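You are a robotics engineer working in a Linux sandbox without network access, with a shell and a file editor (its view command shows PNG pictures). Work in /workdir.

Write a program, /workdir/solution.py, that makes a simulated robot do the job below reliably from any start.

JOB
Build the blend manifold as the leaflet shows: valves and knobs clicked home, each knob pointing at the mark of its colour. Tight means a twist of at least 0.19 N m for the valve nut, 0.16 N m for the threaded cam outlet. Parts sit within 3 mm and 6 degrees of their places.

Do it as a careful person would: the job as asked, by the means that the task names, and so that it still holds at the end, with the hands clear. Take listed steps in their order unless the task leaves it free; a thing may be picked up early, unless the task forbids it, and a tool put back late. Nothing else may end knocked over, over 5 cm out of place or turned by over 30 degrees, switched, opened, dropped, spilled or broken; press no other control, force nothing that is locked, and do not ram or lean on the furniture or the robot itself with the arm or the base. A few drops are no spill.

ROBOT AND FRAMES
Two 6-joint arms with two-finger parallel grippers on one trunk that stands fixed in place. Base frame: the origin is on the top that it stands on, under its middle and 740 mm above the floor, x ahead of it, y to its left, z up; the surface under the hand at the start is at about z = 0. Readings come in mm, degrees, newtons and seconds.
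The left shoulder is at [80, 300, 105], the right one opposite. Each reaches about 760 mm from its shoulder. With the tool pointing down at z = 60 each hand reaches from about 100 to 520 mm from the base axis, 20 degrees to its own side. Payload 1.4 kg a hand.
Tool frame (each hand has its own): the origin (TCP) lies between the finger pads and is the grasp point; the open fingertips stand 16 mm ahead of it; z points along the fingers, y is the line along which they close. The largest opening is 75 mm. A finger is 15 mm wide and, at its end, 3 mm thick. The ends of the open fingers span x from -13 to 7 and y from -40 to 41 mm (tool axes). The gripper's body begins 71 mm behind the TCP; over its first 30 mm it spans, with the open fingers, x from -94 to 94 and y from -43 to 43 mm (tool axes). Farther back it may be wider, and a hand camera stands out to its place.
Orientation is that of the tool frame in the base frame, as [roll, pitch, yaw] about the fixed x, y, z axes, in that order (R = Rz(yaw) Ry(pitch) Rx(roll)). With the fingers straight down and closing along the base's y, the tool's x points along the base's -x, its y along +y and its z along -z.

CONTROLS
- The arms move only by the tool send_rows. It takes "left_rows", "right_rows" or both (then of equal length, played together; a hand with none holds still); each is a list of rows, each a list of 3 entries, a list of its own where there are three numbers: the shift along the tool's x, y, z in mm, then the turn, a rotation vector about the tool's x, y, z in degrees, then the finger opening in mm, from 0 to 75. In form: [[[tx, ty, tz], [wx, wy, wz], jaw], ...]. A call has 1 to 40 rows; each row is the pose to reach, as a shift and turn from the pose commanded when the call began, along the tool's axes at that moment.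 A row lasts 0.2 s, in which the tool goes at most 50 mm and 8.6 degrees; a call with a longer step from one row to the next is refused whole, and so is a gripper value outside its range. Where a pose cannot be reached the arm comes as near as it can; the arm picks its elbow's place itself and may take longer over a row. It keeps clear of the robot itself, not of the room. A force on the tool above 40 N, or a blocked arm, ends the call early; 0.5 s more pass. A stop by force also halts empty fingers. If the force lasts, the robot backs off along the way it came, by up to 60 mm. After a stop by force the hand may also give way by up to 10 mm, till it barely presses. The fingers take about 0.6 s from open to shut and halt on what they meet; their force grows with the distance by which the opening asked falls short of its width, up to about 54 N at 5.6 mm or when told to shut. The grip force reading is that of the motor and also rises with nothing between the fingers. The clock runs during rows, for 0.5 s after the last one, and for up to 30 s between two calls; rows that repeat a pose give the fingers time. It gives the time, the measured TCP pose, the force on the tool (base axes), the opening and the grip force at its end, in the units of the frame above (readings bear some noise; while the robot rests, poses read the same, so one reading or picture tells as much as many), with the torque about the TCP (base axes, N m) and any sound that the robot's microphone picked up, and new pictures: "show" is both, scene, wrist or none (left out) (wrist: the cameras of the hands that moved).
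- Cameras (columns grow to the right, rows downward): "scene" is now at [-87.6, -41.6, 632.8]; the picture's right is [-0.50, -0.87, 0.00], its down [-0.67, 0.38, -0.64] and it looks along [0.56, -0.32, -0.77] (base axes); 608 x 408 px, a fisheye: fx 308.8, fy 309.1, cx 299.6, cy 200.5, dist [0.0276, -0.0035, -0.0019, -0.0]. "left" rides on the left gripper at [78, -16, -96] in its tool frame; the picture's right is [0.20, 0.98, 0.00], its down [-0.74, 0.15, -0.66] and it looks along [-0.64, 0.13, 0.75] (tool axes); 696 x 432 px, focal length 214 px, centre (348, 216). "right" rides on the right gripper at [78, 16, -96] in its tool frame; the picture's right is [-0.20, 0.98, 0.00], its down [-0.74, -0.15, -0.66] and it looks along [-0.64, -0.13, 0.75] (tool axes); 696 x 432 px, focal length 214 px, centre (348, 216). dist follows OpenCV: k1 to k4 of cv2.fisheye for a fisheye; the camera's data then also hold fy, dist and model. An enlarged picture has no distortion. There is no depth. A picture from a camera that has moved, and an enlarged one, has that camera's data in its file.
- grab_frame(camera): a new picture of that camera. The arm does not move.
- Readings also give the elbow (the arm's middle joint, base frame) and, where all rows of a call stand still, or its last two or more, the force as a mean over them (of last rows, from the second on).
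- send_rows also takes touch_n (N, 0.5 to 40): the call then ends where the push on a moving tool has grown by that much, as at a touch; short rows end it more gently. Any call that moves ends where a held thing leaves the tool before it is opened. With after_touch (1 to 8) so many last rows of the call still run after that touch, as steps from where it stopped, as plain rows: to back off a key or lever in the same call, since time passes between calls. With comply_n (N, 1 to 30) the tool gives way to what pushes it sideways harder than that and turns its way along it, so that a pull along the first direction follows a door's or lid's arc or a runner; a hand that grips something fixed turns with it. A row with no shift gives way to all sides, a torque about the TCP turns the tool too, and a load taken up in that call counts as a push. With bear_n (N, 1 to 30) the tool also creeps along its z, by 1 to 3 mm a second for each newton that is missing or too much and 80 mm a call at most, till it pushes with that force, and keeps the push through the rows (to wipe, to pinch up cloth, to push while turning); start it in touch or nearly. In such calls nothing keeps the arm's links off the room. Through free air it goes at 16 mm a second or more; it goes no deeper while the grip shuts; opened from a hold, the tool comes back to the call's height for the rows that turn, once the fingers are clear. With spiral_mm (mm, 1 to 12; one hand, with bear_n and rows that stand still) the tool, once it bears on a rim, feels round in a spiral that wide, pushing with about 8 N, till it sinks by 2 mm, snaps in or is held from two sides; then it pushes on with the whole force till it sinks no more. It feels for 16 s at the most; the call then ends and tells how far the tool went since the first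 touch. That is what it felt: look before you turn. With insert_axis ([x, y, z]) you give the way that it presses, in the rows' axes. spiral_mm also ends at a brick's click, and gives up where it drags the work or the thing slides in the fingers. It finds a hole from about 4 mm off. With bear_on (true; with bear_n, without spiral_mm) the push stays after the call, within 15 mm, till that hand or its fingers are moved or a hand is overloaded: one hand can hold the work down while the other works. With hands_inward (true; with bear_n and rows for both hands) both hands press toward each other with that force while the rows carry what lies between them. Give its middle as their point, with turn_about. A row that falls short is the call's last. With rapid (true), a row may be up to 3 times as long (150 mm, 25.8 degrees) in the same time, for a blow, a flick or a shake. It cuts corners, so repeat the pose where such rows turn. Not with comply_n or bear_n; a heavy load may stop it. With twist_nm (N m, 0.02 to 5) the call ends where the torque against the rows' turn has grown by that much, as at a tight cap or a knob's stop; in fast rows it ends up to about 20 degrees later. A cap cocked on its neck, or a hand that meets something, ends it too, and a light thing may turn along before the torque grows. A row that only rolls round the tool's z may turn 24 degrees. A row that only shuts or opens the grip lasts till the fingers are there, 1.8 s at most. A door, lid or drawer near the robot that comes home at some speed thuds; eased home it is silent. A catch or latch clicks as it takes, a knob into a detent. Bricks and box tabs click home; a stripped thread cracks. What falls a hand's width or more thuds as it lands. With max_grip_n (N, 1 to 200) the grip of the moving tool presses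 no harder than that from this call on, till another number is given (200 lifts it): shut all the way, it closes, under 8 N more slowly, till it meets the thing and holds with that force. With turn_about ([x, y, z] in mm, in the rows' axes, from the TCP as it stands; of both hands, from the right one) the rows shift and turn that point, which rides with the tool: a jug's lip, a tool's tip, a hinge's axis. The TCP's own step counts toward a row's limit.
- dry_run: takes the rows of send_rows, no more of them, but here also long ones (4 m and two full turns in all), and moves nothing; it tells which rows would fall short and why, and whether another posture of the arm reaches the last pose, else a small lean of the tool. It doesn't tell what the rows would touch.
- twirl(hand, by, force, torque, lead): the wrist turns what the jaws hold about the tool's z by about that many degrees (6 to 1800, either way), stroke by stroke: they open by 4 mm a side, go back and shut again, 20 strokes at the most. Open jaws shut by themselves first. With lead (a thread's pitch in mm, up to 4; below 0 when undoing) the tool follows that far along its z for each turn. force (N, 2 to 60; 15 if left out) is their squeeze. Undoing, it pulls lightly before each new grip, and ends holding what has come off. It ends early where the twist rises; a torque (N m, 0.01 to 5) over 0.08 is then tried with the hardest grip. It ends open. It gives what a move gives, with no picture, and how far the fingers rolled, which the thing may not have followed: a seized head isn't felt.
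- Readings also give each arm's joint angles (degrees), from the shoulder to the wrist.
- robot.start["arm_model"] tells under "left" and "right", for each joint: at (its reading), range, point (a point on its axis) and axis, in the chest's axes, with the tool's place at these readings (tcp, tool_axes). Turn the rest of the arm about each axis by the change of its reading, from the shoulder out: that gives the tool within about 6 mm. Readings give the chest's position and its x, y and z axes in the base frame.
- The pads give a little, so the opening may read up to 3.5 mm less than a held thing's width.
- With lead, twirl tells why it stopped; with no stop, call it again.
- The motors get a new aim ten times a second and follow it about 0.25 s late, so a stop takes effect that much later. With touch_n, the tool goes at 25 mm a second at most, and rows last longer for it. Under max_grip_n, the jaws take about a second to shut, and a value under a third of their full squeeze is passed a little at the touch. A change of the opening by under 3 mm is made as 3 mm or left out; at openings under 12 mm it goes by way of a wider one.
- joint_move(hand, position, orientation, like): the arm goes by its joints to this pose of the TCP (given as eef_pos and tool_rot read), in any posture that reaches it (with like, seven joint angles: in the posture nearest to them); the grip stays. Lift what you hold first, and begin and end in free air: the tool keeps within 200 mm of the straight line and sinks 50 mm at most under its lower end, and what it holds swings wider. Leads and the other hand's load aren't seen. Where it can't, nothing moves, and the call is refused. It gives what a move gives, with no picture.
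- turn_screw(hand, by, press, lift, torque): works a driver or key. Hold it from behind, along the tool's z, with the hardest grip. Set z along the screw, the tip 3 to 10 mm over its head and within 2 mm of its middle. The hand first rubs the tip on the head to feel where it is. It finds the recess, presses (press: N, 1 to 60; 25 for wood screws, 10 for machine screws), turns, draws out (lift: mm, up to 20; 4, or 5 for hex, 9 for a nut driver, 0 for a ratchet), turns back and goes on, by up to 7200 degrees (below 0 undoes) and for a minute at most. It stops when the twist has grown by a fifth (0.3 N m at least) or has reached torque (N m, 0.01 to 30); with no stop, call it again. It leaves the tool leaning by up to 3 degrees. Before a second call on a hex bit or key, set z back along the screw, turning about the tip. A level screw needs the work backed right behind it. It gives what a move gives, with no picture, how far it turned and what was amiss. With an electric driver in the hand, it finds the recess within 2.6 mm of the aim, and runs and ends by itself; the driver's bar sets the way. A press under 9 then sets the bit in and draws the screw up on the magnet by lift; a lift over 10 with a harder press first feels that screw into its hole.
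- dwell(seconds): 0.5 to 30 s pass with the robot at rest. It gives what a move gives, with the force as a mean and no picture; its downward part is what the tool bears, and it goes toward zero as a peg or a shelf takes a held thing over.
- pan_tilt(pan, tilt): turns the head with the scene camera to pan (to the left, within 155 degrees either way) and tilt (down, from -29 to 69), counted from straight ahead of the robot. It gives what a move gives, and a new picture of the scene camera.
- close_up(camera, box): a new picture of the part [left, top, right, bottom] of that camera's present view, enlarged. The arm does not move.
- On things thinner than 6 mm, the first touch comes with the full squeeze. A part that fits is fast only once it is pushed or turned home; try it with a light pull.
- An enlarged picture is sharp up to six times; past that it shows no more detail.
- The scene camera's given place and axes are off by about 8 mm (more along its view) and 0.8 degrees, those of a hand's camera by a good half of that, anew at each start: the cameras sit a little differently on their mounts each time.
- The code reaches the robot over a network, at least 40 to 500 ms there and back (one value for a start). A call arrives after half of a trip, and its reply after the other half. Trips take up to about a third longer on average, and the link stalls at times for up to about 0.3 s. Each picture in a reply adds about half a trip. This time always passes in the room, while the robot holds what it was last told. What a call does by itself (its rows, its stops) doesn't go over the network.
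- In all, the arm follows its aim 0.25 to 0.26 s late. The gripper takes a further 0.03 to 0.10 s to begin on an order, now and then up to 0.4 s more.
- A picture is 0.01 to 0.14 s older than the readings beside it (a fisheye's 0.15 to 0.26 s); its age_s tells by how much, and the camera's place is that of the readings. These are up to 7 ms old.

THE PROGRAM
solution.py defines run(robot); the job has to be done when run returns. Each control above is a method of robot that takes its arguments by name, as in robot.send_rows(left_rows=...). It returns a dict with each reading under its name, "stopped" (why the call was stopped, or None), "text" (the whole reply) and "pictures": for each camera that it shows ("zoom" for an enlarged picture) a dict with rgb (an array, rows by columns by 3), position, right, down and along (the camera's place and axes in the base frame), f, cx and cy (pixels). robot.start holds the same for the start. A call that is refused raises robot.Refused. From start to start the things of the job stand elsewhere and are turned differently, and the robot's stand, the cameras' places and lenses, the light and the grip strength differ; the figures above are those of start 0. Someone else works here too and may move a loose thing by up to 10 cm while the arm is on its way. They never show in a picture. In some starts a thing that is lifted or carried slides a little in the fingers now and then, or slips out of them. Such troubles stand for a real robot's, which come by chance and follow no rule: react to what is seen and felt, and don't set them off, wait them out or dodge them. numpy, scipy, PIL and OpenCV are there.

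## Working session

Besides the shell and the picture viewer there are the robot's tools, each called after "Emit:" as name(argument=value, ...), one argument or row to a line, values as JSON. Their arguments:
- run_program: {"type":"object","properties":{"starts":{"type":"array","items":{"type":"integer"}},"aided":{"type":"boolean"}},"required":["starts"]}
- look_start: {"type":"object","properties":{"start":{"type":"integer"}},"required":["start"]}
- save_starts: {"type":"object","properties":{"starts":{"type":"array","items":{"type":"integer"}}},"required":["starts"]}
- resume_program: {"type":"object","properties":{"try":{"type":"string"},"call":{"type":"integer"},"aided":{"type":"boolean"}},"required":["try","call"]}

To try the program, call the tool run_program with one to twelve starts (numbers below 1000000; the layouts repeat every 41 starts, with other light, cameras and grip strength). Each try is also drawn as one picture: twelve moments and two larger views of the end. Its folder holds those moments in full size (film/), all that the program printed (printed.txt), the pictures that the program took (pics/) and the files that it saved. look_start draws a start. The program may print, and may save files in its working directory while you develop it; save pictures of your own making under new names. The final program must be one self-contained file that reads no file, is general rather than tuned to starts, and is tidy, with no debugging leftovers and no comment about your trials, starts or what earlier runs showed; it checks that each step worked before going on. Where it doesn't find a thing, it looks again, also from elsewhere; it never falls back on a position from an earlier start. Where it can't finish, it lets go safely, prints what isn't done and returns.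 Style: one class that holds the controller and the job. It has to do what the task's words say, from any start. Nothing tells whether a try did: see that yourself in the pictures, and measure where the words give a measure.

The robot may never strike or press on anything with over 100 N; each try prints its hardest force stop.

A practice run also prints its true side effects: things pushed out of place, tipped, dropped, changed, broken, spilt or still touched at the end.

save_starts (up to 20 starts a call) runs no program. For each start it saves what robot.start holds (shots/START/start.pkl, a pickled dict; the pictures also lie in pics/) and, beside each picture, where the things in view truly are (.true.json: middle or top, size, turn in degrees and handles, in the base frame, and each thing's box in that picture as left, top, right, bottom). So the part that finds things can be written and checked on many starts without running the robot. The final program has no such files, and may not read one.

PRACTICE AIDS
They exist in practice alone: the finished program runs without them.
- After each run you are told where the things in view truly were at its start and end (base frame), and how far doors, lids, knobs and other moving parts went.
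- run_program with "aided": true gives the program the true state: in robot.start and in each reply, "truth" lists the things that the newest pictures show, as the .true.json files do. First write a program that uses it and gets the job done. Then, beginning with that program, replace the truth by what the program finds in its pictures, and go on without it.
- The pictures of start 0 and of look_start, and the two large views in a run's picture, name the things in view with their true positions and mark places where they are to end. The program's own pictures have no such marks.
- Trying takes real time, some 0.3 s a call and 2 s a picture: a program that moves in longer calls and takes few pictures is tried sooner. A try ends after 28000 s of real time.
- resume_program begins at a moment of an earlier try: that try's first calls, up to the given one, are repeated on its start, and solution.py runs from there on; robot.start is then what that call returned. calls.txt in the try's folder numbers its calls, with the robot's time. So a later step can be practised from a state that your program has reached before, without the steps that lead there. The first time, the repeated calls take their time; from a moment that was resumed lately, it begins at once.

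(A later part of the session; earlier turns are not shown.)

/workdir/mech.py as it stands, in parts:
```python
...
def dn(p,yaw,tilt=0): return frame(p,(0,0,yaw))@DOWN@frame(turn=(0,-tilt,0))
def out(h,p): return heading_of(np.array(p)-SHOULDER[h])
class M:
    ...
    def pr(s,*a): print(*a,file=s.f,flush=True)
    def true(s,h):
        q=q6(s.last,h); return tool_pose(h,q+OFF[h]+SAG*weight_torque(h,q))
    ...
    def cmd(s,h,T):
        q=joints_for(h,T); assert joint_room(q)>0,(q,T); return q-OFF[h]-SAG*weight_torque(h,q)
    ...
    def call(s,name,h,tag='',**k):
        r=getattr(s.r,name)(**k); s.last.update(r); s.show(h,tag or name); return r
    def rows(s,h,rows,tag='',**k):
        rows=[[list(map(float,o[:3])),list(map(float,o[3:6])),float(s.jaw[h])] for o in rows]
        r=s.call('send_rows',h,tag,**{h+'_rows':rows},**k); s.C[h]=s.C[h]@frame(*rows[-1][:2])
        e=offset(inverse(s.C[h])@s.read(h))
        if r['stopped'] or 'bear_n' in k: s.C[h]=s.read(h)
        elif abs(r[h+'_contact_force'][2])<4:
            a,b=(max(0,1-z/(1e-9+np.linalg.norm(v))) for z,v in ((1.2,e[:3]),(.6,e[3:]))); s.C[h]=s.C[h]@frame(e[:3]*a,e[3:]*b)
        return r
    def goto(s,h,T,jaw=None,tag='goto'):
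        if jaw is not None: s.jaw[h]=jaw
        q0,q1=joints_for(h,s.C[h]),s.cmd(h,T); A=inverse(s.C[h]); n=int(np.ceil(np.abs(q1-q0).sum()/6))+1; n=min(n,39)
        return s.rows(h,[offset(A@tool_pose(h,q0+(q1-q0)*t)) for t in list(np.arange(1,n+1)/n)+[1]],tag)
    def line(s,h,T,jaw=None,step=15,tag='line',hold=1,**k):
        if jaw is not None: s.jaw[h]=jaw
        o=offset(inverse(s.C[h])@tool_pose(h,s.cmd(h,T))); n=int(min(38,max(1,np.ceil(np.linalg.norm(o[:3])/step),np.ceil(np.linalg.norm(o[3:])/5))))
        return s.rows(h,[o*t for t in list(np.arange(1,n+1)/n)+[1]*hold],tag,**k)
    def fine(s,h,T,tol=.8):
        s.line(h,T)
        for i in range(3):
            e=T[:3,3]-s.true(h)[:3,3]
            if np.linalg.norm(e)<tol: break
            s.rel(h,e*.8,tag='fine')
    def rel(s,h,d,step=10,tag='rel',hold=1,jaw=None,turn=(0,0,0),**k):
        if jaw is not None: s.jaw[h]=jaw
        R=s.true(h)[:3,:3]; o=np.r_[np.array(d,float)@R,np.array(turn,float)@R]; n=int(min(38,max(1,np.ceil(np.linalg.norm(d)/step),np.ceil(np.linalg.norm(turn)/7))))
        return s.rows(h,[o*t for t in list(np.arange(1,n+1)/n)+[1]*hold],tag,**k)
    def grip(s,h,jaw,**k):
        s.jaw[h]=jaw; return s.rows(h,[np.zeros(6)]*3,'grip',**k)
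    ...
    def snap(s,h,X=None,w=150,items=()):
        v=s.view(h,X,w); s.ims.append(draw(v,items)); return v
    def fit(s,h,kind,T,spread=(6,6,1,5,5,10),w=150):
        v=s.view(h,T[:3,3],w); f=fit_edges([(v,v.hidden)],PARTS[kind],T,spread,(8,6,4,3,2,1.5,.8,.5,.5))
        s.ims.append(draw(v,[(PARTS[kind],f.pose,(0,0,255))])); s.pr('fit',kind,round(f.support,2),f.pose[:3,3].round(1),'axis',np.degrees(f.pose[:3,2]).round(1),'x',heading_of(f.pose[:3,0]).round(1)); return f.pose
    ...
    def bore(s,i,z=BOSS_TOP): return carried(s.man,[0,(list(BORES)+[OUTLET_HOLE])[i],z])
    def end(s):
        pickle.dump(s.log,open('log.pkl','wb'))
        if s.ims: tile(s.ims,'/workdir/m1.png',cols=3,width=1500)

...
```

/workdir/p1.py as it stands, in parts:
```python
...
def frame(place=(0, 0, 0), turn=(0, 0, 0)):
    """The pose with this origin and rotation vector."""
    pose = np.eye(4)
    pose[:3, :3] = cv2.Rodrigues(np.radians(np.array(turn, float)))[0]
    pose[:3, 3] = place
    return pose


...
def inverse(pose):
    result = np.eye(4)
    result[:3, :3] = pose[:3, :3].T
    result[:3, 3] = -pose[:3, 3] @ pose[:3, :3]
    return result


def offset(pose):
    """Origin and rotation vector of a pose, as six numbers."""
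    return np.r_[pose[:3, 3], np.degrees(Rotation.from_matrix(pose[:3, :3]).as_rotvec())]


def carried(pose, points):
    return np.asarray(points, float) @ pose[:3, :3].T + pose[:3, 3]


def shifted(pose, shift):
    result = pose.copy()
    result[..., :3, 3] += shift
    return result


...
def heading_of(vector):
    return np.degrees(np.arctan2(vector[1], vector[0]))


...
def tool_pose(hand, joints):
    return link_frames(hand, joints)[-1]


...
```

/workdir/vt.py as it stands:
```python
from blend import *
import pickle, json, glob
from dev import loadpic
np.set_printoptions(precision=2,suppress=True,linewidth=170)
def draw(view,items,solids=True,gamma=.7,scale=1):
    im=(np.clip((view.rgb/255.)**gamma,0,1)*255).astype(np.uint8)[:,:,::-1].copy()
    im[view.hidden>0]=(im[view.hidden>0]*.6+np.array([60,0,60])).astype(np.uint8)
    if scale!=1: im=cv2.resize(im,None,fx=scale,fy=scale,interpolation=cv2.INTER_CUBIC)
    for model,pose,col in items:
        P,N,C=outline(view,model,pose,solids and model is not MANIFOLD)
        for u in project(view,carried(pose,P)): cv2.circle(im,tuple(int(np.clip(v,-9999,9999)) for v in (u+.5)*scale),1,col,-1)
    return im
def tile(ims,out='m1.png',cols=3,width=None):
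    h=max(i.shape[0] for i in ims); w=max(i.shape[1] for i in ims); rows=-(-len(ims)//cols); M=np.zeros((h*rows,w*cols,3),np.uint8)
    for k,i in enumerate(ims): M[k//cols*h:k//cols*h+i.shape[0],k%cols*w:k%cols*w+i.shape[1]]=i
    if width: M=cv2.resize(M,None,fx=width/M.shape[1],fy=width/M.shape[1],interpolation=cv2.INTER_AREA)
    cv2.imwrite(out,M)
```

View /workdir/m1.png

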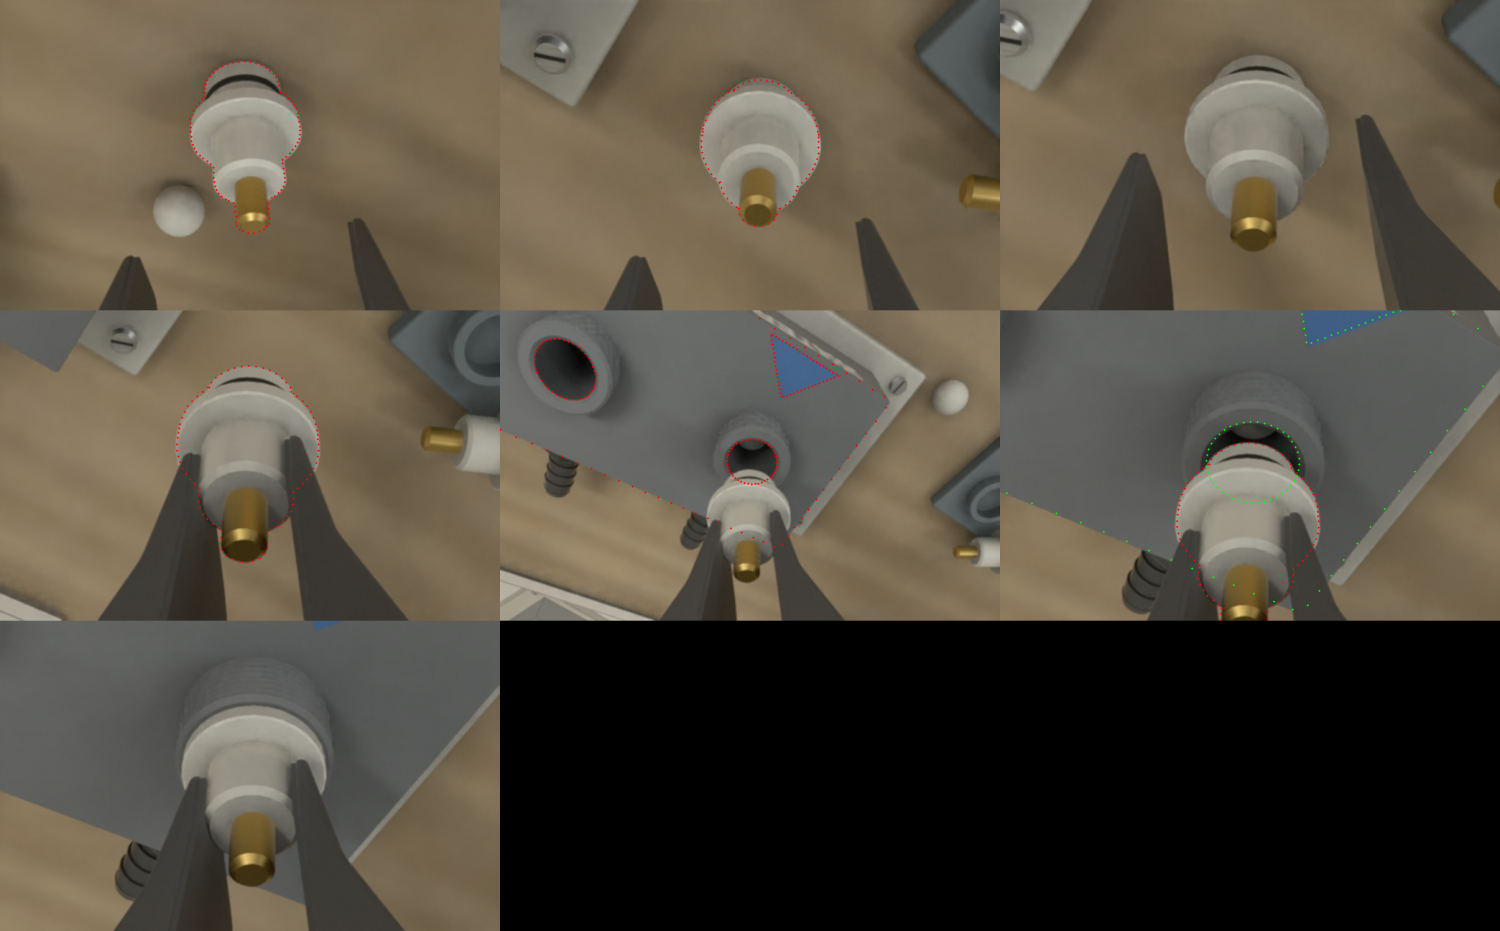

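```bash
cd /workdir && tail -1 runs/015_start0/calls.txt | cut -c1-150; cat > solution.py <<'E'
import sys; sys.path.insert(0,'/workdir')
from mech import *
def run(robot):
    m=M(robot); h='right'; m.jaw={'left':32,'right':0}; m.man=frame((299.5,-204.8,-3))
    try:
        m.rel(h,[0,0,8]); m.grip(h,40); m.rel(h,[0,0,45]); b=m.bore(0)
        V=m.fit(h,'valve',frame((300,-92,70)),(3,3,3,.1,.1,.1))
        N=frame((337,-437,9)); m.goto(h,dn([330,-420,120],-20,5),jaw=62); m.line(h,dn([337,-437,60],-25)); N=m.fit(h,'nut',N,(6,6,.5,.1,.1,.1),w=200)
        m.fine(h,dn(N[:3,3]+[0,0,11],-25)); m.grip(h,0,max_grip_n=200); H=inverse(m.true(h))@N; m.rel(h,[0,0,110])
        H=inverse(m.true(h))@m.fit(h,'nut',m.true(h)@H,(2,2,2,2,2,.1),w=200); m.pr('H',offset(H))
        y=out(h,b); T=dn(b+[0,0,35],y); T=shifted(T,b-carried(T@H,[0,0,-9]))
        m.goto(h,shifted(T,[0,0,45])); V=m.fit(h,'valve',frame((300,-92,70)),(3,3,3,.1,.1,.1)); m.fine(h,shifted(T,[0,0,35]))
        m.snap(h,b+[0,0,30],w=200,items=[(PARTS['nut'],m.true(h)@H,(0,0,255)),(PARTS['valve'],V,(0,255,0))])
        m.fine(h,shifted(T,[0,0,20]))
        for i in range(16):
            r=m.rel(h,[0,0,-2],tag='push',step=1,hold=2)
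            if r['stopped'] or r['right_contact_force'][2]>5: break
        m.snap(h,b,w=200)
    finally: m.end()
E
```

```text
94 149.8 s close_up
```

Emit:
resume_program(
  try="runs/015_start0",
  call=94,
)

```text
start 0: the program ran to its end; ended at 207 s after 37 calls; force stops 0; side effects: blend nut is still touched; picture: runs/016_start0/film.png
truly, at the start (base frame, mm): check ball middle [476.0, 63.0, 8.0], turned -139.0 degrees; metering valve middle [304.0, 201.0, 14.0], turned 130.0 degrees; valve nut middle [337.0, -437.0, 9.0], turned 37.0 degrees; blue knob middle [281.0, -708.0, 10.0], turned 76.0 degrees; metering valve middle [411.0, 132.0, 14.0], turned -174.0 degrees; valve nut middle [423.0, -329.0, 9.0], turned 15.0 degrees; yellow knob middle [194.0, -427.0, 10.0], turned 56.0 degrees; metering valve middle [301.0, 74.0, 23.0], turned -61.0 degrees; valve nut middle [242.0, -505.0, 9.0], turned -99.0 degrees; green knob middle [340.0, -527.0, 10.0], turned 165.0 degrees; threaded cam outlet middle [391.0, 203.0, 14.0], turned 97.0 degrees; manifold parts board middle [253.0, 111.0, 9.0], turned -95.0 degrees; leaflet middle [581.0, -203.0, 133.0], turned -90.0 degrees
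truly, at the end (base frame, mm): check ball middle [476.0, 63.0, 8.0], turned -139.0 degrees; check ball middle [246.0, -10.0, 8.0], turned -83.0 degrees; metering valve middle [304.0, 201.0, 14.0], turned 130.0 degrees; valve nut middle [300.0, -92.0, 66.0], turned 103.0 degrees; blue knob middle [281.0, -708.0, 10.0], turned 76.0 degrees; metering valve middle [300.0, -92.0, 70.0], turned 39.0 degrees; valve nut middle [423.0, -329.0, 9.0], turned 15.0 degrees; yellow knob middle [194.0, -427.0, 10.0], turned 56.0 degrees; metering valve middle [301.0, 74.0, 23.0], turned -61.0 degrees; valve nut middle [242.0, -505.0, 9.0], turned -99.0 degrees; green knob middle [340.0, -527.0, 10.0], turned 165.0 degrees; threaded cam outlet middle [391.0, 203.0, 14.0], turned 97.0 degrees; manifold parts board middle [253.0, 111.0, 9.0], turned -95.0 degrees; leaflet middle [581.0, -203.0, 133.0], turned -90.0 degrees
```

```bash
cd /workdir && cat $(ls -d runs/* | tail -1)/log.txt
```

```text
rel        151.3 [301.  -91.7  82.6] z [0.4 0.2] yaw 40.8 F [1.0, 0.3, 10.5] T [0.09, 0.01, -0.01] w 16.5 54.2  
grip       153.3 [300.7 -92.   82.8] z [0.4 0.2] yaw 40.8 F [1.2, 0.3, 0.4] T [-0.01, 0.04, 0.0] w 40.5 0.1  
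rel        155.3 [301.6 -92.4 121.7] z [ 0.3 -0.1] yaw 40.8 F [-0.9, -0.1, -1.0] T [0.0, 0.02, -0.01] w 40.5 0.0  
fit valve 0.89 [299.7 -92.6  74.1] axis [-0.  -0.  57.3] x 0.0
goto       160.8 [ 329.1 -420.5  121.7] z [ 4.2 -2.1] yaw -20.3 F [2.1, -0.1, 0.7] T [0.0, 0.03, -0.02] w 62.6 0.0  
line       162.9 [ 336.8 -437.    61.6] z [-0.1 -0.2] yaw -24.6 F [-0.7, 0.3, 1.1] T [0.0, -0.01, 0.02] w 62.6 0.0  
fit nut 0.55 [ 334.3 -438.1    9.4] axis [-0.   0.  57.3] x -0.0
line       165.1 [ 334.4 -437.7   22.7] z [ 0.  -0.3] yaw -24.8 F [0.3, -0.6, 1.1] T [0.0, 0.0, 0.0] w 62.6 0.1  
fine       166.4 [ 334.7 -437.8   20.6] z [-0.  -0.2] yaw -24.8 F [-0.7, 0.8, 1.8] T [-0.01, 0.02, -0.02] w 62.6 0.0  
grip       168.0 [ 335.6 -437.5   19.7] z [-0.1 -0.2] yaw -24.9 F [-1.7, 0.9, 1.6] T [-0.04, -0.03, 0.04] w 41.0 54.0  
rel        171.2 [ 333.9 -439.1  127.7] z [-0.1 -0.2] yaw -25.3 F [0.5, 0.7, -0.7] T [0.0, -0.02, -0.01] w 41.0 53.8  
fit nut 0.73 [ 332.4 -437.3  119.8] axis [-0.6 -0.2 57.3] x -0.4
H [  2.06   1.03   7.85  38.63 175.16  -0.79]
goto       175.6 [300.7 -92.1 123.3] z [-0.2  0. ] yaw 41.2 F [-1.0, -1.0, -1.1] T [0.02, 0.0, 0.0] w 41.0 54.3  
fit valve 0.47 [299.8 -92.8  74.1] axis [-0.   0.  57.3] x 0.0
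line       177.3 [301.1 -91.5 115.3] z [-0.2  0.1] yaw 41.0 F [-0.5, 0.1, 1.7] T [0.03, 0.0, -0.02] w 41.0 53.8  
fine       178.6 [300.8 -91.8 113.2] z [-0.2  0. ] yaw 41.0 F [1.0, 1.1, 0.8] T [0.02, 0.02, 0.0] w 41.0 53.9  
fine       179.8 [301.1 -92.2 113.2] z [-0.2  0. ] yaw 40.9 F [-0.3, 0.2, 1.6] T [0.02, 0.01, 0.0] w 41.0 53.9  
fine       181.0 [302.4 -91.8 113.2] z [-0.2  0.1] yaw 40.8 F [-2.4, -1.3, -0.9] T [0.05, 0.02, 0.01] w 41.0 53.5  
line       182.9 [301.1 -91.5  97.9] z [-0.2  0. ] yaw 41.0 F [0.3, 1.5, 0.0] T [0.06, 0.01, 0.02] w 41.0 53.9  
fine       184.1 [301.1 -92.2  98. ] z [-0.3 -0.1] yaw 40.9 F [-1.5, -0.5, -0.7] T [0.03, 0.01, 0.01] w 41.0 54.2  
fine       185.3 [302.8 -91.5  99.9] z [-0.   0.2] yaw 40.8 F [-2.2, -1.8, -1.0] T [0.0, 0.01, 0.01] w 41.0 53.9  
fine       186.6 [301.8 -91.6  98.7] z [-0.2  0.1] yaw 40.9 F [0.1, 0.5, 1.4] T [0.02, 0.04, 0.03] w 41.0 54.1  
push       188.4 [301.1 -92.2  96.7] z [-0.3 -0.1] yaw 40.9 F [0.2, 0.5, 0.8] T [0.02, 0.06, 0.0] w 41.0 53.3  
push       190.0 [301.3 -92.   95.3] z [-0.2  0. ] yaw 40.9 F [-0.6, 0.6, 0.2] T [0.01, 0.04, -0.01] w 41.0 53.8  
push       191.6 [300.9 -92.4  93.2] z [-0.3 -0.1] yaw 40.9 F [1.3, -0.2, 0.2] T [0.02, 0.04, -0.03] w 41.0 53.5  
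push       193.3 [301.2 -92.9  91.9] z [-0.3 -0. ] yaw 40.8 F [0.6, 1.1, 1.8] T [-0.01, 0.01, -0.01] w 41.0 54.3  
push       194.9 [301.3 -92.1  89. ] z [-0.2  0. ] yaw 40.9 F [-0.2, 0.5, 1.2] T [-0.02, 0.0, 0.01] w 41.0 54.3  
push       196.5 [301.9 -91.6  87.9] z [-0.2  0.1] yaw 40.9 F [0.2, 0.9, 1.1] T [0.0, 0.07, -0.02] w 41.0 53.8  
push       198.1 [301.3 -92.   85.3] z [-0.2  0. ] yaw 40.9 F [0.5, 0.8, 1.0] T [0.0, 0.05, 0.02] w 41.0 53.9  
push       199.7 [301.5 -91.9  83.5] z [-0.2  0.1] yaw 40.9 F [0.2, 0.5, 0.9] T [0.04, 0.05, 0.01] w 41.0 54.2  
push       201.4 [301.  -92.3  81.4] z [-0.2  0. ] yaw 40.9 F [0.1, 1.1, 1.4] T [-0.02, 0.04, -0.01] w 41.0 54.1  
push       203.0 [301.8 -92.4  79. ] z [-0.2  0.1] yaw 40.8 F [-0.7, -0.3, -0.3] T [0.03, 0.03, -0.03] w 41.0 53.6  
push       204.6 [301.1 -91.7  78.1] z [-0.2  0.2] yaw 40.8 F [-0.5, -0.4, 2.8] T [0.1, 0.1, -0.02] w 41.0 54.2  
push       206.3 [301.8 -91.9  78. ] z [-0.1  0.2] yaw 40.7 F [2.1, 1.7, 5.8] T [-0.04, 0.0, 0.0] w 41.0 53.6  
```

View /workdir/m1.png

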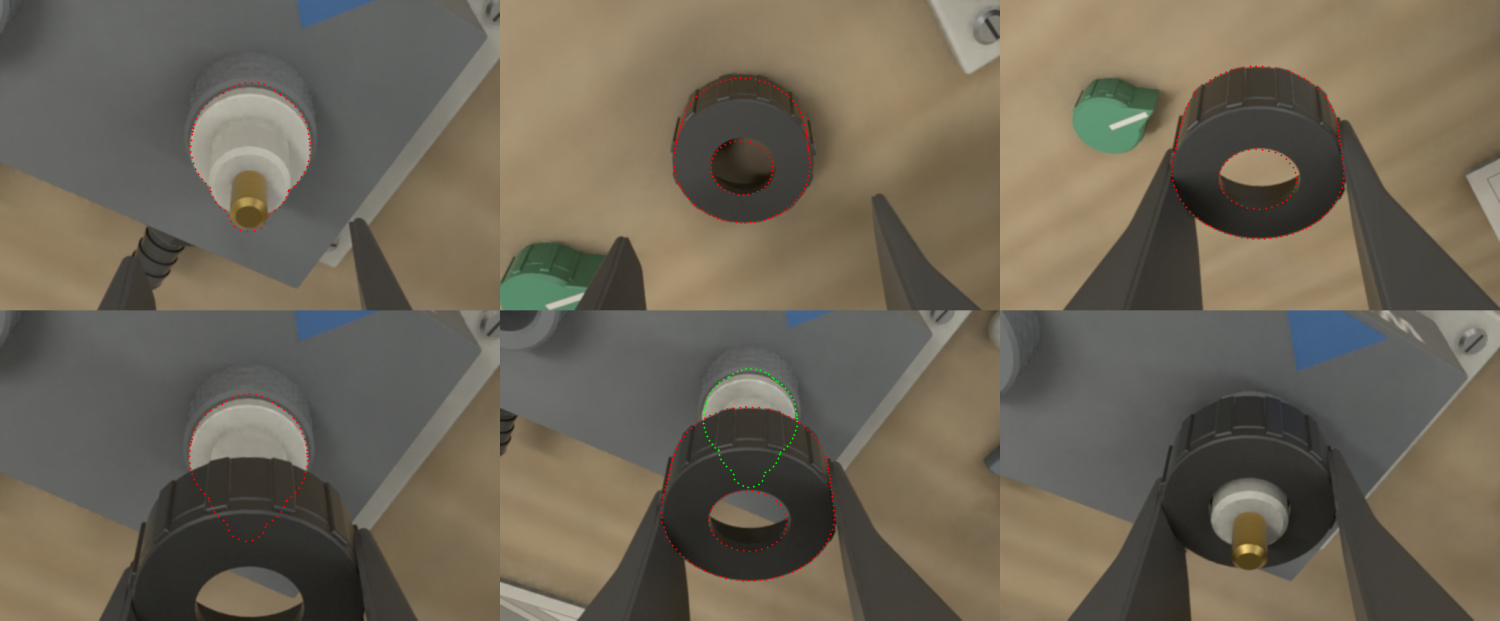

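```bash
cd /workdir
tail -1 runs/016_start0/calls.txt | cut -c1-150; cat > solution.py <<'E'
import sys; sys.path.insert(0,'/workdir')
from mech import *
def run(robot):
    m=M(robot); h='right'; m.jaw={'left':32,'right':0}; m.man=frame((299.5,-204.8,-3))
    try:
        b=m.bore(0)
        for i in range(4):
            r=m.call('twirl',h,hand=h,by=400,force=25,torque=0.3,lead=2); m.pr(r['text'].split('\n')[-1]); m.snap(h,b,w=200)
    finally: m.end()
E
```

```text
131 206.6 s close_up
```

Emit:
resume_program(
  try="runs/016_start0",
  call=131,
)

```text
start 0: the program ran to its end; ended at 341 s after 9 calls; force stops 0; side effects: none; picture: runs/017_start0/film.png
truly, at the start (base frame, mm): check ball middle [476.0, 63.0, 8.0], turned -139.0 degrees; metering valve middle [304.0, 201.0, 14.0], turned 130.0 degrees; valve nut middle [337.0, -437.0, 9.0], turned 37.0 degrees; blue knob middle [281.0, -708.0, 10.0], turned 76.0 degrees; metering valve middle [411.0, 132.0, 14.0], turned -174.0 degrees; valve nut middle [423.0, -329.0, 9.0], turned 15.0 degrees; yellow knob middle [194.0, -427.0, 10.0], turned 56.0 degrees; metering valve middle [301.0, 74.0, 23.0], turned -61.0 degrees; valve nut middle [242.0, -505.0, 9.0], turned -99.0 degrees; green knob middle [340.0, -527.0, 10.0], turned 165.0 degrees; threaded cam outlet middle [391.0, 203.0, 14.0], turned 97.0 degrees; manifold parts board middle [253.0, 111.0, 9.0], turned -95.0 degrees; leaflet middle [581.0, -203.0, 133.0], turned -90.0 degrees
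truly, at the end (base frame, mm): check ball middle [476.0, 63.0, 8.0], turned -139.0 degrees; metering valve middle [304.0, 201.0, 14.0], turned 130.0 degrees; valve nut middle [300.0, -92.0, 60.0], turned 103.0 degrees; blue knob middle [281.0, -708.0, 10.0], turned 76.0 degrees; metering valve middle [300.0, -92.0, 70.0], turned 39.0 degrees; valve nut middle [423.0, -329.0, 9.0], turned 15.0 degrees; yellow knob middle [194.0, -427.0, 10.0], turned 56.0 degrees; metering valve middle [301.0, 74.0, 23.0], turned -61.0 degrees; valve nut middle [242.0, -505.0, 9.0], turned -99.0 degrees; green knob middle [340.0, -527.0, 10.0], turned 165.0 degrees; threaded cam outlet middle [391.0, 203.0, 14.0], turned 97.0 degrees; manifold parts board middle [253.0, 111.0, 9.0], turned -95.0 degrees; leaflet middle [581.0, -203.0, 133.0], turned -90.0 degrees
```

```bash
cd /workdir && cat $(ls -d runs/* | tail -1)/log.txt
```

```text
twirl      250.2 [302.5 -90.6  74.4] z [-0.6 -0.8] yaw 3.7 F [-1.3, -2.0, -0.6] T [-0.06, 0.02, 0.04] w 75.0 0.0  ['fingers rolled: 400.0', 'strokes: 4']
strokes: 4
twirl      286.1 [302.1 -89.8  70.5] z [-0.1 -0.1] yaw -35.4 F [1.9, 1.1, 0.6] T [-0.01, 0.0, 0.01] w 62.9 0.1  ['fingers rolled: 400.0', 'strokes: 3']
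strokes: 3
twirl      325.5 [301.6 -92.4  69. ] z [-0.3 -0.7] yaw 87.9 F [-0.2, 1.0, 1.3] T [0.01, 0.0, 0.01] w 62.2 0.0 the twist at the wrist rose to ['fingers rolled: 285.0', 'strokes: 4']
stopped: the twist at the wrist rose to the torque asked for
twirl      340.2 [301.7 -92.4  69. ] z [-1. -1.] yaw 87.4 F [0.3, 1.3, 1.1] T [0.02, -0.02, -0.06] w 61.4 0.2 the twist at the wrist rose to ['fingers rolled: 0.0', 'strokes: 2']
stopped: the twist at the wrist rose to the torque asked for
```

View /workdir/m1.png

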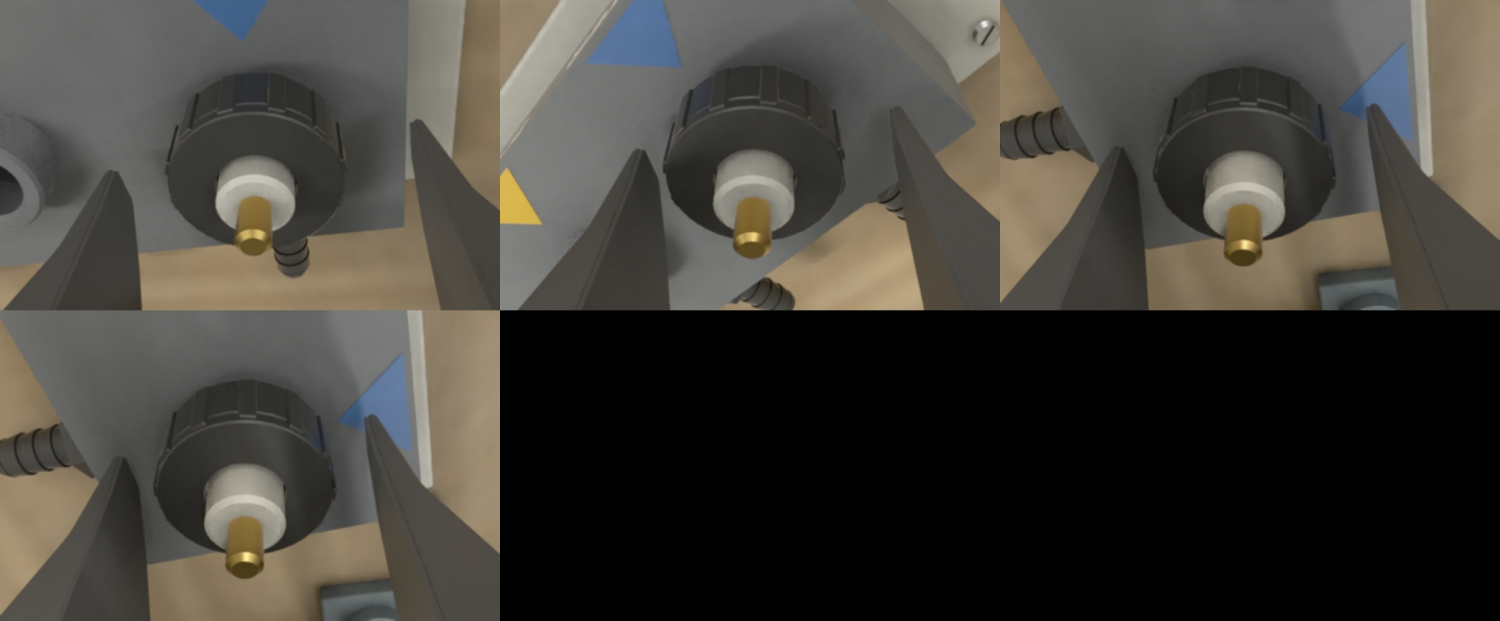

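```bash
cd /workdir && tail -5 runs/017_start0/calls.txt | cut -c1-150; cat > solution.py <<'E'
import sys; sys.path.insert(0,'/workdir')
from mech import *
def run(robot):
    m=M(robot); h='right'; m.jaw={'left':32,'right':62}; m.man=frame((299.5,-204.8,-3))
    try:
        b=m.bore(0); m.grip(h,0)
        for i in range(22):
            r=m.rel(h,[0,0,0],turn=(0,0,-2 if i<12 else -5),hold=3,tag='turn')
            if r['stopped']: break
        m.grip(h,62); m.snap(h,b,w=200)
    finally: m.end()
E
```

```text
136 286.4 s close_up
137 325.5 s twirl
138 325.8 s close_up
139 340.2 s twirl
140 340.6 s close_up
```

Emit:
resume_program(
  try="runs/017_start0",
  call=140,
)

```text
start 0: the program ran to its end; ended at 378 s after 24 calls; force stops 0; side effects: none; picture: runs/018_start0/film.png
truly, at the start (base frame, mm): check ball middle [476.0, 63.0, 8.0], turned -139.0 degrees; metering valve middle [304.0, 201.0, 14.0], turned 130.0 degrees; valve nut middle [337.0, -437.0, 9.0], turned 37.0 degrees; blue knob middle [281.0, -708.0, 10.0], turned 76.0 degrees; metering valve middle [411.0, 132.0, 14.0], turned -174.0 degrees; valve nut middle [423.0, -329.0, 9.0], turned 15.0 degrees; yellow knob middle [194.0, -427.0, 10.0], turned 56.0 degrees; metering valve middle [301.0, 74.0, 23.0], turned -61.0 degrees; valve nut middle [242.0, -505.0, 9.0], turned -99.0 degrees; green knob middle [340.0, -527.0, 10.0], turned 165.0 degrees; threaded cam outlet middle [391.0, 203.0, 14.0], turned 97.0 degrees; manifold parts board middle [253.0, 111.0, 9.0], turned -95.0 degrees; leaflet middle [581.0, -203.0, 133.0], turned -90.0 degrees
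truly, at the end (base frame, mm): check ball middle [476.0, 63.0, 8.0], turned -139.0 degrees; check ball middle [246.0, -10.0, 8.0], turned -83.0 degrees; metering valve middle [304.0, 201.0, 14.0], turned 130.0 degrees; valve nut middle [300.0, -92.0, 60.0], turned 106.0 degrees; blue knob middle [281.0, -708.0, 10.0], turned 76.0 degrees; metering valve middle [300.0, -92.0, 70.0], turned 39.0 degrees; valve nut middle [423.0, -329.0, 9.0], turned 15.0 degrees; yellow knob middle [194.0, -427.0, 10.0], turned 56.0 degrees; metering valve middle [301.0, 74.0, 23.0], turned -61.0 degrees; valve nut middle [242.0, -505.0, 9.0], turned -99.0 degrees; green knob middle [340.0, -527.0, 10.0], turned 165.0 degrees; threaded cam outlet middle [391.0, 203.0, 14.0], turned 97.0 degrees; manifold parts board middle [253.0, 111.0, 9.0], turned -95.0 degrees; leaflet middle [581.0, -203.0, 133.0], turned -90.0 degrees
```

```bash
cd /workdir && cat $(ls -d runs/* | tail -1)/log.txt
```

```text
grip       342.4 [301.5 -92.4  68.6] z [-1. -1.] yaw 87.3 F [-0.4, -0.9, -0.4] T [-0.01, -0.06, -0.02] w 40.1 53.6  
turn       344.0 [301.8 -92.8  69. ] z [-1. -1.] yaw 87.0 F [-2.5, -1.4, 0.1] T [0.03, -0.1, 0.25] w 40.1 54.3  
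turn       345.6 [302.2 -93.2  68.9] z [-1.2 -1.1] yaw 86.9 F [-5.5, -1.4, -0.1] T [0.01, -0.46, 0.63] w 40.1 53.7  
turn       347.3 [302.  -93.1  68.7] z [-1.3 -1.3] yaw 86.6 F [-2.1, 1.2, 0.2] T [-0.15, -0.61, 0.9] w 40.1 54.3  
turn       348.9 [302.3 -93.8  68.6] z [-1.4 -1.2] yaw 86.1 F [-6.2, 0.1, 0.3] T [-0.27, -0.86, 1.14] w 40.1 53.6  
turn       350.5 [302.7 -93.3  68.7] z [-1.8 -1.1] yaw 84.4 F [-4.1, -3.0, 0.1] T [0.15, -0.16, 1.22] w 40.3 54.0  
turn       352.2 [302.  -94.1  68.7] z [-1.8 -1. ] yaw 82.0 F [-3.4, -0.9, 0.9] T [0.12, -0.19, 1.05] w 40.6 53.8  
turn       353.8 [302.  -94.7  69. ] z [-1.8 -0.8] yaw 79.2 F [-4.6, -1.8, -0.1] T [0.06, -0.27, 1.01] w 40.8 54.0  
turn       355.4 [301.7 -94.9  68.9] z [-1.7 -1. ] yaw 77.2 F [-2.9, -2.4, 0.6] T [0.09, -0.06, 0.89] w 41.0 53.7  
turn       357.0 [301.6 -94.5  69. ] z [-1.6 -1. ] yaw 74.3 F [-1.8, -2.6, 0.4] T [0.06, 0.06, 0.69] w 41.0 54.0  
turn       358.6 [301.4 -94.4  69.1] z [-1.7 -0.7] yaw 71.7 F [-2.9, -2.2, -0.5] T [0.04, -0.16, 0.66] w 41.0 54.1  
turn       360.2 [301.4 -93.7  68.9] z [-1.4 -0.6] yaw 69.6 F [-1.6, -2.1, -0.1] T [0.02, 0.05, 0.57] w 41.0 54.5  
turn       361.8 [301.3 -92.9  69. ] z [-1.4 -0.5] yaw 66.9 F [2.8, 0.9, 2.2] T [0.06, 0.15, 0.41] w 40.8 54.7  
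turn       363.4 [302.6 -91.6  68.8] z [-1.4  0.1] yaw 60.6 F [-2.4, -0.6, 0.9] T [-0.03, -0.03, 0.31] w 40.1 54.2  
turn       365.0 [302.9 -92.   69.2] z [-1.3  0.3] yaw 58.2 F [2.1, 3.6, 4.2] T [-0.15, -0.01, 0.75] w 40.0 54.1  
turn       366.7 [302.9 -92.   69. ] z [-1.4  0.3] yaw 56.0 F [-2.4, 1.8, 0.4] T [-0.11, -0.37, 1.21] w 40.1 53.7  
turn       368.3 [304.1 -90.8  68.9] z [-1.4  1. ] yaw 49.4 F [-1.6, 2.7, 1.4] T [-0.12, -0.18, 1.02] w 40.6 54.2  
turn       369.9 [306.5 -89.2  68.5] z [-0.2  1.1] yaw 40.5 F [1.3, 0.9, 3.4] T [0.01, 0.02, 0.25] w 40.3 54.1  
turn       371.5 [307.9 -88.7  68.7] z [-0.1  1.3] yaw 36.5 F [-0.8, 0.4, 0.4] T [-0.02, -0.09, 0.4] w 39.8 53.9  
turn       373.1 [308.8 -88.3  68.7] z [0.4 1.7] yaw 32.6 F [2.3, 4.2, 6.4] T [-0.3, -0.14, 0.69] w 39.4 54.3  
turn       375.0 [327.1 -82.1  67.3] z [5.5 2.5] yaw 24.7 F [-0.6, -0.2, 0.7] T [-0.01, -0.06, 0.02] w 0.0 38.8 stopped in row 4 (right hand): 
grip       376.8 [324.4 -84.3  66.7] z [4.7 2.1] yaw 24.7 F [1.5, 1.5, 0.8] T [-0.05, 0.0, 0.01] w 61.9 0.0  
```

```bash
cd /workdir && cat >> mech.py <<'E'

def screw(m,h,b,z,y0,y1,jaw,lead=2,twist=.15,strokes=10,grip=200,rate=6):
    for k in range(strokes):
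        ys=np.linspace(y0,y1,int(abs(y1-y0)/rate)+1)[1:]
        m.fine(h,dn([b[0],b[1],z],y0)) ; m.grip(h,0,max_grip_n=grip)
        A=inverse(m.C[h]); r=m.rows(h,[offset(A@tool_pose(h,m.cmd(h,dn([b[0],b[1],z-lead*(y0-y)/360],y)))) for y in ys],'stroke',twist_nm=twist)
        y=heading_of(-m.true(h)[:3,0]); z-=lead*(y0-y)/360
        if r['stopped']: return z
        m.grip(h,jaw); A=inverse(m.C[h]); m.rows(h,[offset(A@tool_pose(h,m.cmd(h,dn([b[0],b[1],z],y)))) for y in np.linspace(y1,y0,int(abs(y1-y0)/8)+2)[1:]],'back')
E
cat > solution.py <<'E'
import sys; sys.path.insert(0,'/workdir')
from mech import *
def run(robot):
    m=M(robot); h='right'; m.jaw={'left':32,'right':0}; m.man=frame((299.5,-204.8,-3))
    try:
        b=np.array([300.3,-92.2,62]); m.grip(h,54); m.line(h,dn([*b[:2],77],115))
        z=screw(m,h,b,77,115,-35,54)
        for i in range(8):
            r=m.rel(h,[0,0,0],turn=(0,0,-1),hold=3,tag='turn')
            if r['stopped'] or r['right_torque'][2]>.5: break
        m.grip(h,62); m.snap(h,b,w=200)
    finally: m.end()
E
```

```text
(no output)
```

Emit:
resume_program(
  try="runs/016_start0",
  call=131,
)

```text
start 0: the program ran to its end; ended at 360 s after 63 calls; force stops 0; side effects: none; picture: runs/019_start0/film.png
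truly, at the start (base frame, mm): check ball middle [476.0, 63.0, 8.0], turned -139.0 degrees; metering valve middle [304.0, 201.0, 14.0], turned 130.0 degrees; valve nut middle [337.0, -437.0, 9.0], turned 37.0 degrees; blue knob middle [281.0, -708.0, 10.0], turned 76.0 degrees; metering valve middle [411.0, 132.0, 14.0], turned -174.0 degrees; valve nut middle [423.0, -329.0, 9.0], turned 15.0 degrees; yellow knob middle [194.0, -427.0, 10.0], turned 56.0 degrees; metering valve middle [301.0, 74.0, 23.0], turned -61.0 degrees; valve nut middle [242.0, -505.0, 9.0], turned -99.0 degrees; green knob middle [340.0, -527.0, 10.0], turned 165.0 degrees; threaded cam outlet middle [391.0, 203.0, 14.0], turned 97.0 degrees; manifold parts board middle [253.0, 111.0, 9.0], turned -95.0 degrees; leaflet middle [581.0, -203.0, 133.0], turned -90.0 degrees
truly, at the end (base frame, mm): check ball middle [476.0, 63.0, 8.0], turned -139.0 degrees; check ball middle [246.0, -10.0, 8.0], turned -83.0 degrees; metering valve middle [304.0, 201.0, 14.0], turned 130.0 degrees; valve nut middle [300.0, -92.0, 60.0], turned 115.0 degrees; blue knob middle [281.0, -708.0, 10.0], turned 76.0 degrees; metering valve middle [300.0, -92.0, 70.0], turned 39.0 degrees; valve nut middle [423.0, -329.0, 9.0], turned 15.0 degrees; yellow knob middle [194.0, -427.0, 10.0], turned 56.0 degrees; metering valve middle [301.0, 74.0, 23.0], turned -61.0 degrees; valve nut middle [242.0, -505.0, 9.0], turned -99.0 degrees; threaded cam outlet middle [391.0, 203.0, 14.0], turned 97.0 degrees; manifold parts board middle [253.0, 111.0, 9.0], turned -95.0 degrees; leaflet middle [581.0, -203.0, 133.0], turned -90.0 degrees
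```

```bash
cd /workdir && grep -v "^fine\|^line\|^back" $(ls -d runs/* | tail -1)/log.txt
```

```text
grip       208.7 [301.3 -91.9  78.1] z [-0.3  0.2] yaw 40.7 F [-0.4, -0.8, 0.4] T [0.02, -0.02, -0.01] w 53.9 0.0  
grip       216.9 [300.9 -91.7  76.8] z [ 0.1 -0.3] yaw 115.2 F [1.9, 2.0, -0.1] T [-0.05, 0.07, 0.02] w 40.1 53.9  
stroke     222.8 [300.  -91.4  75.4] z [ 0.2 -0.8] yaw -34.1 F [3.4, 3.1, 0.3] T [-0.18, 0.36, 0.07] w 40.1 53.3  
grip       224.8 [300.1 -91.7  75.3] z [ 0.2 -0.9] yaw -34.0 F [-0.5, -0.2, 0.0] T [-0.01, -0.01, 0.02] w 54.1 0.1  
grip       236.0 [302.1 -92.4  75.6] z [0.3 0.1] yaw 114.9 F [-1.2, -0.9, 0.2] T [-0.04, 0.04, 0.03] w 40.1 54.0  
stroke     242.2 [299.7 -91.3  74.7] z [-0.1 -0.2] yaw -34.9 F [2.2, 3.4, 0.4] T [-0.43, 0.21, 0.06] w 40.1 53.0  
grip       244.7 [299.8 -91.6  74.1] z [-0.1 -0.4] yaw -34.8 F [0.3, -0.6, 0.2] T [-0.01, 0.02, 0.02] w 54.1 0.1  
grip       252.2 [301.1 -91.6  75.6] z [0.3 0.1] yaw 114.8 F [1.6, -0.6, -0.1] T [-0.03, 0.03, -0.06] w 40.1 53.7  
stroke     259.3 [300.2 -91.7  74.4] z [ 0.2 -0.1] yaw -34.7 F [4.5, 5.1, 0.1] T [-0.54, 0.61, 0.05] w 40.1 53.3  
grip       261.7 [299.4 -91.6  73.5] z [ 0.  -0.2] yaw -34.7 F [-0.4, 0.1, 1.0] T [-0.05, 0.0, -0.01] w 54.1 0.0  
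grip       271.6 [301.3 -91.5  75.3] z [0.  0.1] yaw 115.0 F [-0.7, -1.1, 0.8] T [-0.03, -0.02, 0.05] w 40.1 54.3  
stroke     277.4 [300.2 -91.5  73.5] z [-0.2  0.1] yaw -34.4 F [4.4, 3.8, 2.5] T [-0.64, 0.55, 0.06] w 40.1 53.9  
grip       279.4 [300.  -91.8  73. ] z [-0.2 -0.1] yaw -34.7 F [-0.7, 0.7, -0.2] T [0.0, 0.0, 0.01] w 54.1 0.0  
grip       291.1 [301.1 -91.7  74.1] z [0.1 0.2] yaw 115.0 F [2.4, 2.3, 1.4] T [-0.02, 0.26, 0.01] w 40.1 54.2  
stroke     297.4 [300.3 -92.2  72.4] z [-0.1 -0.1] yaw -34.2 F [1.9, 2.9, 0.2] T [-0.02, 0.09, 0.07] w 40.0 53.9  
grip       299.2 [300.4 -92.2  72.8] z [-0.   0.1] yaw -35.0 F [-0.3, -0.9, -1.1] T [0.0, -0.01, -0.01] w 54.1 0.1  
grip       309.0 [301.2 -91.9  73. ] z [0.3 0.3] yaw 114.7 F [2.1, 3.0, 4.8] T [-0.01, 0.21, 0.02] w 40.0 53.9  
stroke     315.6 [300.5 -91.8  72. ] z [ 0.1 -0.2] yaw -35.0 F [2.1, 3.5, 0.2] T [-0.27, 0.06, 0.07] w 40.0 54.2  
grip       317.2 [300.1 -92.   72.1] z [ 0.1 -0.2] yaw -35.0 F [2.2, 1.0, -0.3] T [-0.04, 0.01, 0.0] w 54.1 0.0  
grip       325.9 [301.3 -91.9  72.1] z [0.4 0.1] yaw 114.9 F [4.5, 2.3, 2.5] T [-0.15, 0.39, -0.04] w 40.1 53.7  
stroke     332.5 [300.1 -91.6  71. ] z [0.3 0. ] yaw -35.1 F [4.1, 5.4, 1.1] T [-0.63, 0.49, 0.1] w 40.0 53.6  
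grip       334.6 [299.4 -91.5  70.5] z [ 0.1 -0.1] yaw -35.0 F [-0.6, -0.2, 0.0] T [0.0, -0.02, -0.03] w 54.1 0.0  
grip       342.5 [300.8 -91.4  71.1] z [0.2 0.1] yaw 115.2 F [3.4, 2.8, 2.8] T [-0.07, 0.31, 0.02] w 40.1 54.0  
stroke     344.1 [301.7 -91.7  71.6] z [ 0.3 -0. ] yaw 103.9 F [1.3, 2.8, 1.8] T [-0.02, -0.18, -0.15] w 40.1 54.4 stopped in row 3 (right hand): 
turn       345.7 [301.6 -91.7  71.1] z [ 0.2 -0.1] yaw 103.9 F [-0.1, 0.0, 0.6] T [0.03, 0.04, 0.0] w 40.1 54.0  
turn       347.4 [301.6 -92.5  71.1] z [ 0.2 -0.2] yaw 103.6 F [-1.1, -1.6, -0.2] T [0.03, 0.06, 0.15] w 40.1 54.0  
turn       349.0 [301.8 -92.2  71. ] z [ 0.2 -0.2] yaw 103.5 F [-0.3, -1.7, 0.2] T [-0.04, 0.27, 0.16] w 40.1 53.9  
turn       350.7 [301.3 -92.5  70.7] z [-0.1 -0.3] yaw 102.4 F [-1.6, -1.9, -0.2] T [0.0, 0.38, 0.15] w 40.0 53.7  
turn       352.3 [301.5 -91.9  70.8] z [-0.1 -0.3] yaw 101.8 F [0.1, -1.0, -0.5] T [-0.02, 0.41, 0.23] w 40.0 54.0  
turn       353.9 [301.8 -92.8  70.7] z [-0.2 -0.4] yaw 101.0 F [-1.0, -2.0, 1.2] T [0.04, 0.22, 0.28] w 40.0 53.9  
turn       355.5 [301.7 -92.5  71.2] z [-0.  -0.3] yaw 100.5 F [1.3, 0.9, 2.4] T [-0.02, 0.35, 0.27] w 40.0 53.8  
turn       357.1 [301.8 -92.4  70.8] z [-0.1 -0.3] yaw 99.2 F [-1.0, -2.6, -0.5] T [0.02, 0.27, 0.29] w 40.0 54.1  
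grip       358.7 [301.3 -92.5  70.3] z [ 0.  -0.2] yaw 97.3 F [-1.3, -1.6, -0.7] T [0.01, -0.02, 0.05] w 62.1 0.1  
```

```bash
cd /workdir
tail -1 runs/019_start0/calls.txt | cut -c1-150; cat > solution.py <<'E'
import sys; sys.path.insert(0,'/workdir')
from mech import *
def run(robot):
    m=M(robot); h='right'; m.jaw={'left':32,'right':62}; m.man=frame((299.5,-204.8,-3))
    try:
        b=np.array([300.3,-92.2,62]); m.rel(h,[0,0,50]); m.goto(h,dn([320,-330,130],0,5))
        K=frame((340,-527,9.5),(0,0,77)); y=-103; m.goto(h,dn([340,-527,110],y),jaw=52); m.line(h,dn([340,-527,60],y)); K=m.fit(h,'green',K,(6,6,.5,.1,.1,15),w=200)
        y=heading_of(-K[:3,0]); m.fine(h,dn(K[:3,3]+[0,0,11],y)); m.grip(h,0,max_grip_n=200); H=inverse(m.true(h))@K; m.rel(h,[0,0,110]); m.pr('H',offset(H))
        H2=inverse(m.true(h))@m.fit(h,'green',m.true(h)@H,(2,2,.3,2,2,5),w=200); m.pr('H',offset(H2)); H=H2
        T=frame([*b[:2],92.5+9.5],(0,0,200))@inverse(H)
        m.goto(h,shifted(T,[0,0,15])); m.fine(h,shifted(T,[0,0,4])); m.snap(h,b+[0,0,30],w=200)
        for i in range(18):
            r=m.rel(h,[0,0,-2],tag='push',step=1,hold=2)
            if r['stopped'] or r['right_contact_force'][2]>28: break
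        m.snap(h,b+[0,0,30],w=200)
    finally: m.end()
E
```

```text
194 359.5 s close_up
```

Emit:
resume_program(
  try="runs/019_start0",
  call=194,
)

```text
start 0: the program ran to its end; ended at 424 s after 35 calls; force stops 0; side effects: blend knob soap is still touched; picture: runs/020_start0/film.png
truly, at the start (base frame, mm): check ball middle [476.0, 63.0, 8.0], turned -139.0 degrees; metering valve middle [304.0, 201.0, 14.0], turned 130.0 degrees; valve nut middle [337.0, -437.0, 9.0], turned 37.0 degrees; blue knob middle [281.0, -708.0, 10.0], turned 76.0 degrees; metering valve middle [411.0, 132.0, 14.0], turned -174.0 degrees; valve nut middle [423.0, -329.0, 9.0], turned 15.0 degrees; yellow knob middle [194.0, -427.0, 10.0], turned 56.0 degrees; metering valve middle [301.0, 74.0, 23.0], turned -61.0 degrees; valve nut middle [242.0, -505.0, 9.0], turned -99.0 degrees; green knob middle [340.0, -527.0, 10.0], turned 165.0 degrees; threaded cam outlet middle [391.0, 203.0, 14.0], turned 97.0 degrees; manifold parts board middle [253.0, 111.0, 9.0], turned -95.0 degrees; leaflet middle [581.0, -203.0, 133.0], turned -90.0 degrees
truly, at the end (base frame, mm): check ball middle [476.0, 63.0, 8.0], turned -139.0 degrees; check ball middle [246.0, -10.0, 8.0], turned -83.0 degrees; metering valve middle [304.0, 201.0, 14.0], turned 130.0 degrees; valve nut middle [300.0, -92.0, 60.0], turned 115.0 degrees; blue knob middle [281.0, -708.0, 10.0], turned 76.0 degrees; valve nut middle [423.0, -329.0, 9.0], turned 15.0 degrees; yellow knob middle [194.0, -427.0, 10.0], turned 56.0 degrees; metering valve middle [301.0, 74.0, 23.0], turned -61.0 degrees; valve nut middle [242.0, -505.0, 9.0], turned -99.0 degrees; green knob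 middle [295.0, -94.0, 90.0], turned -70.0 degrees; threaded cam outlet middle [391.0, 203.0, 14.0], turned 97.0 degrees; manifold parts board middle [253.0, 111.0, 9.0], turned -95.0 degrees; leaflet middle [581.0, -203.0, 133.0], turned -90.0 degrees
```

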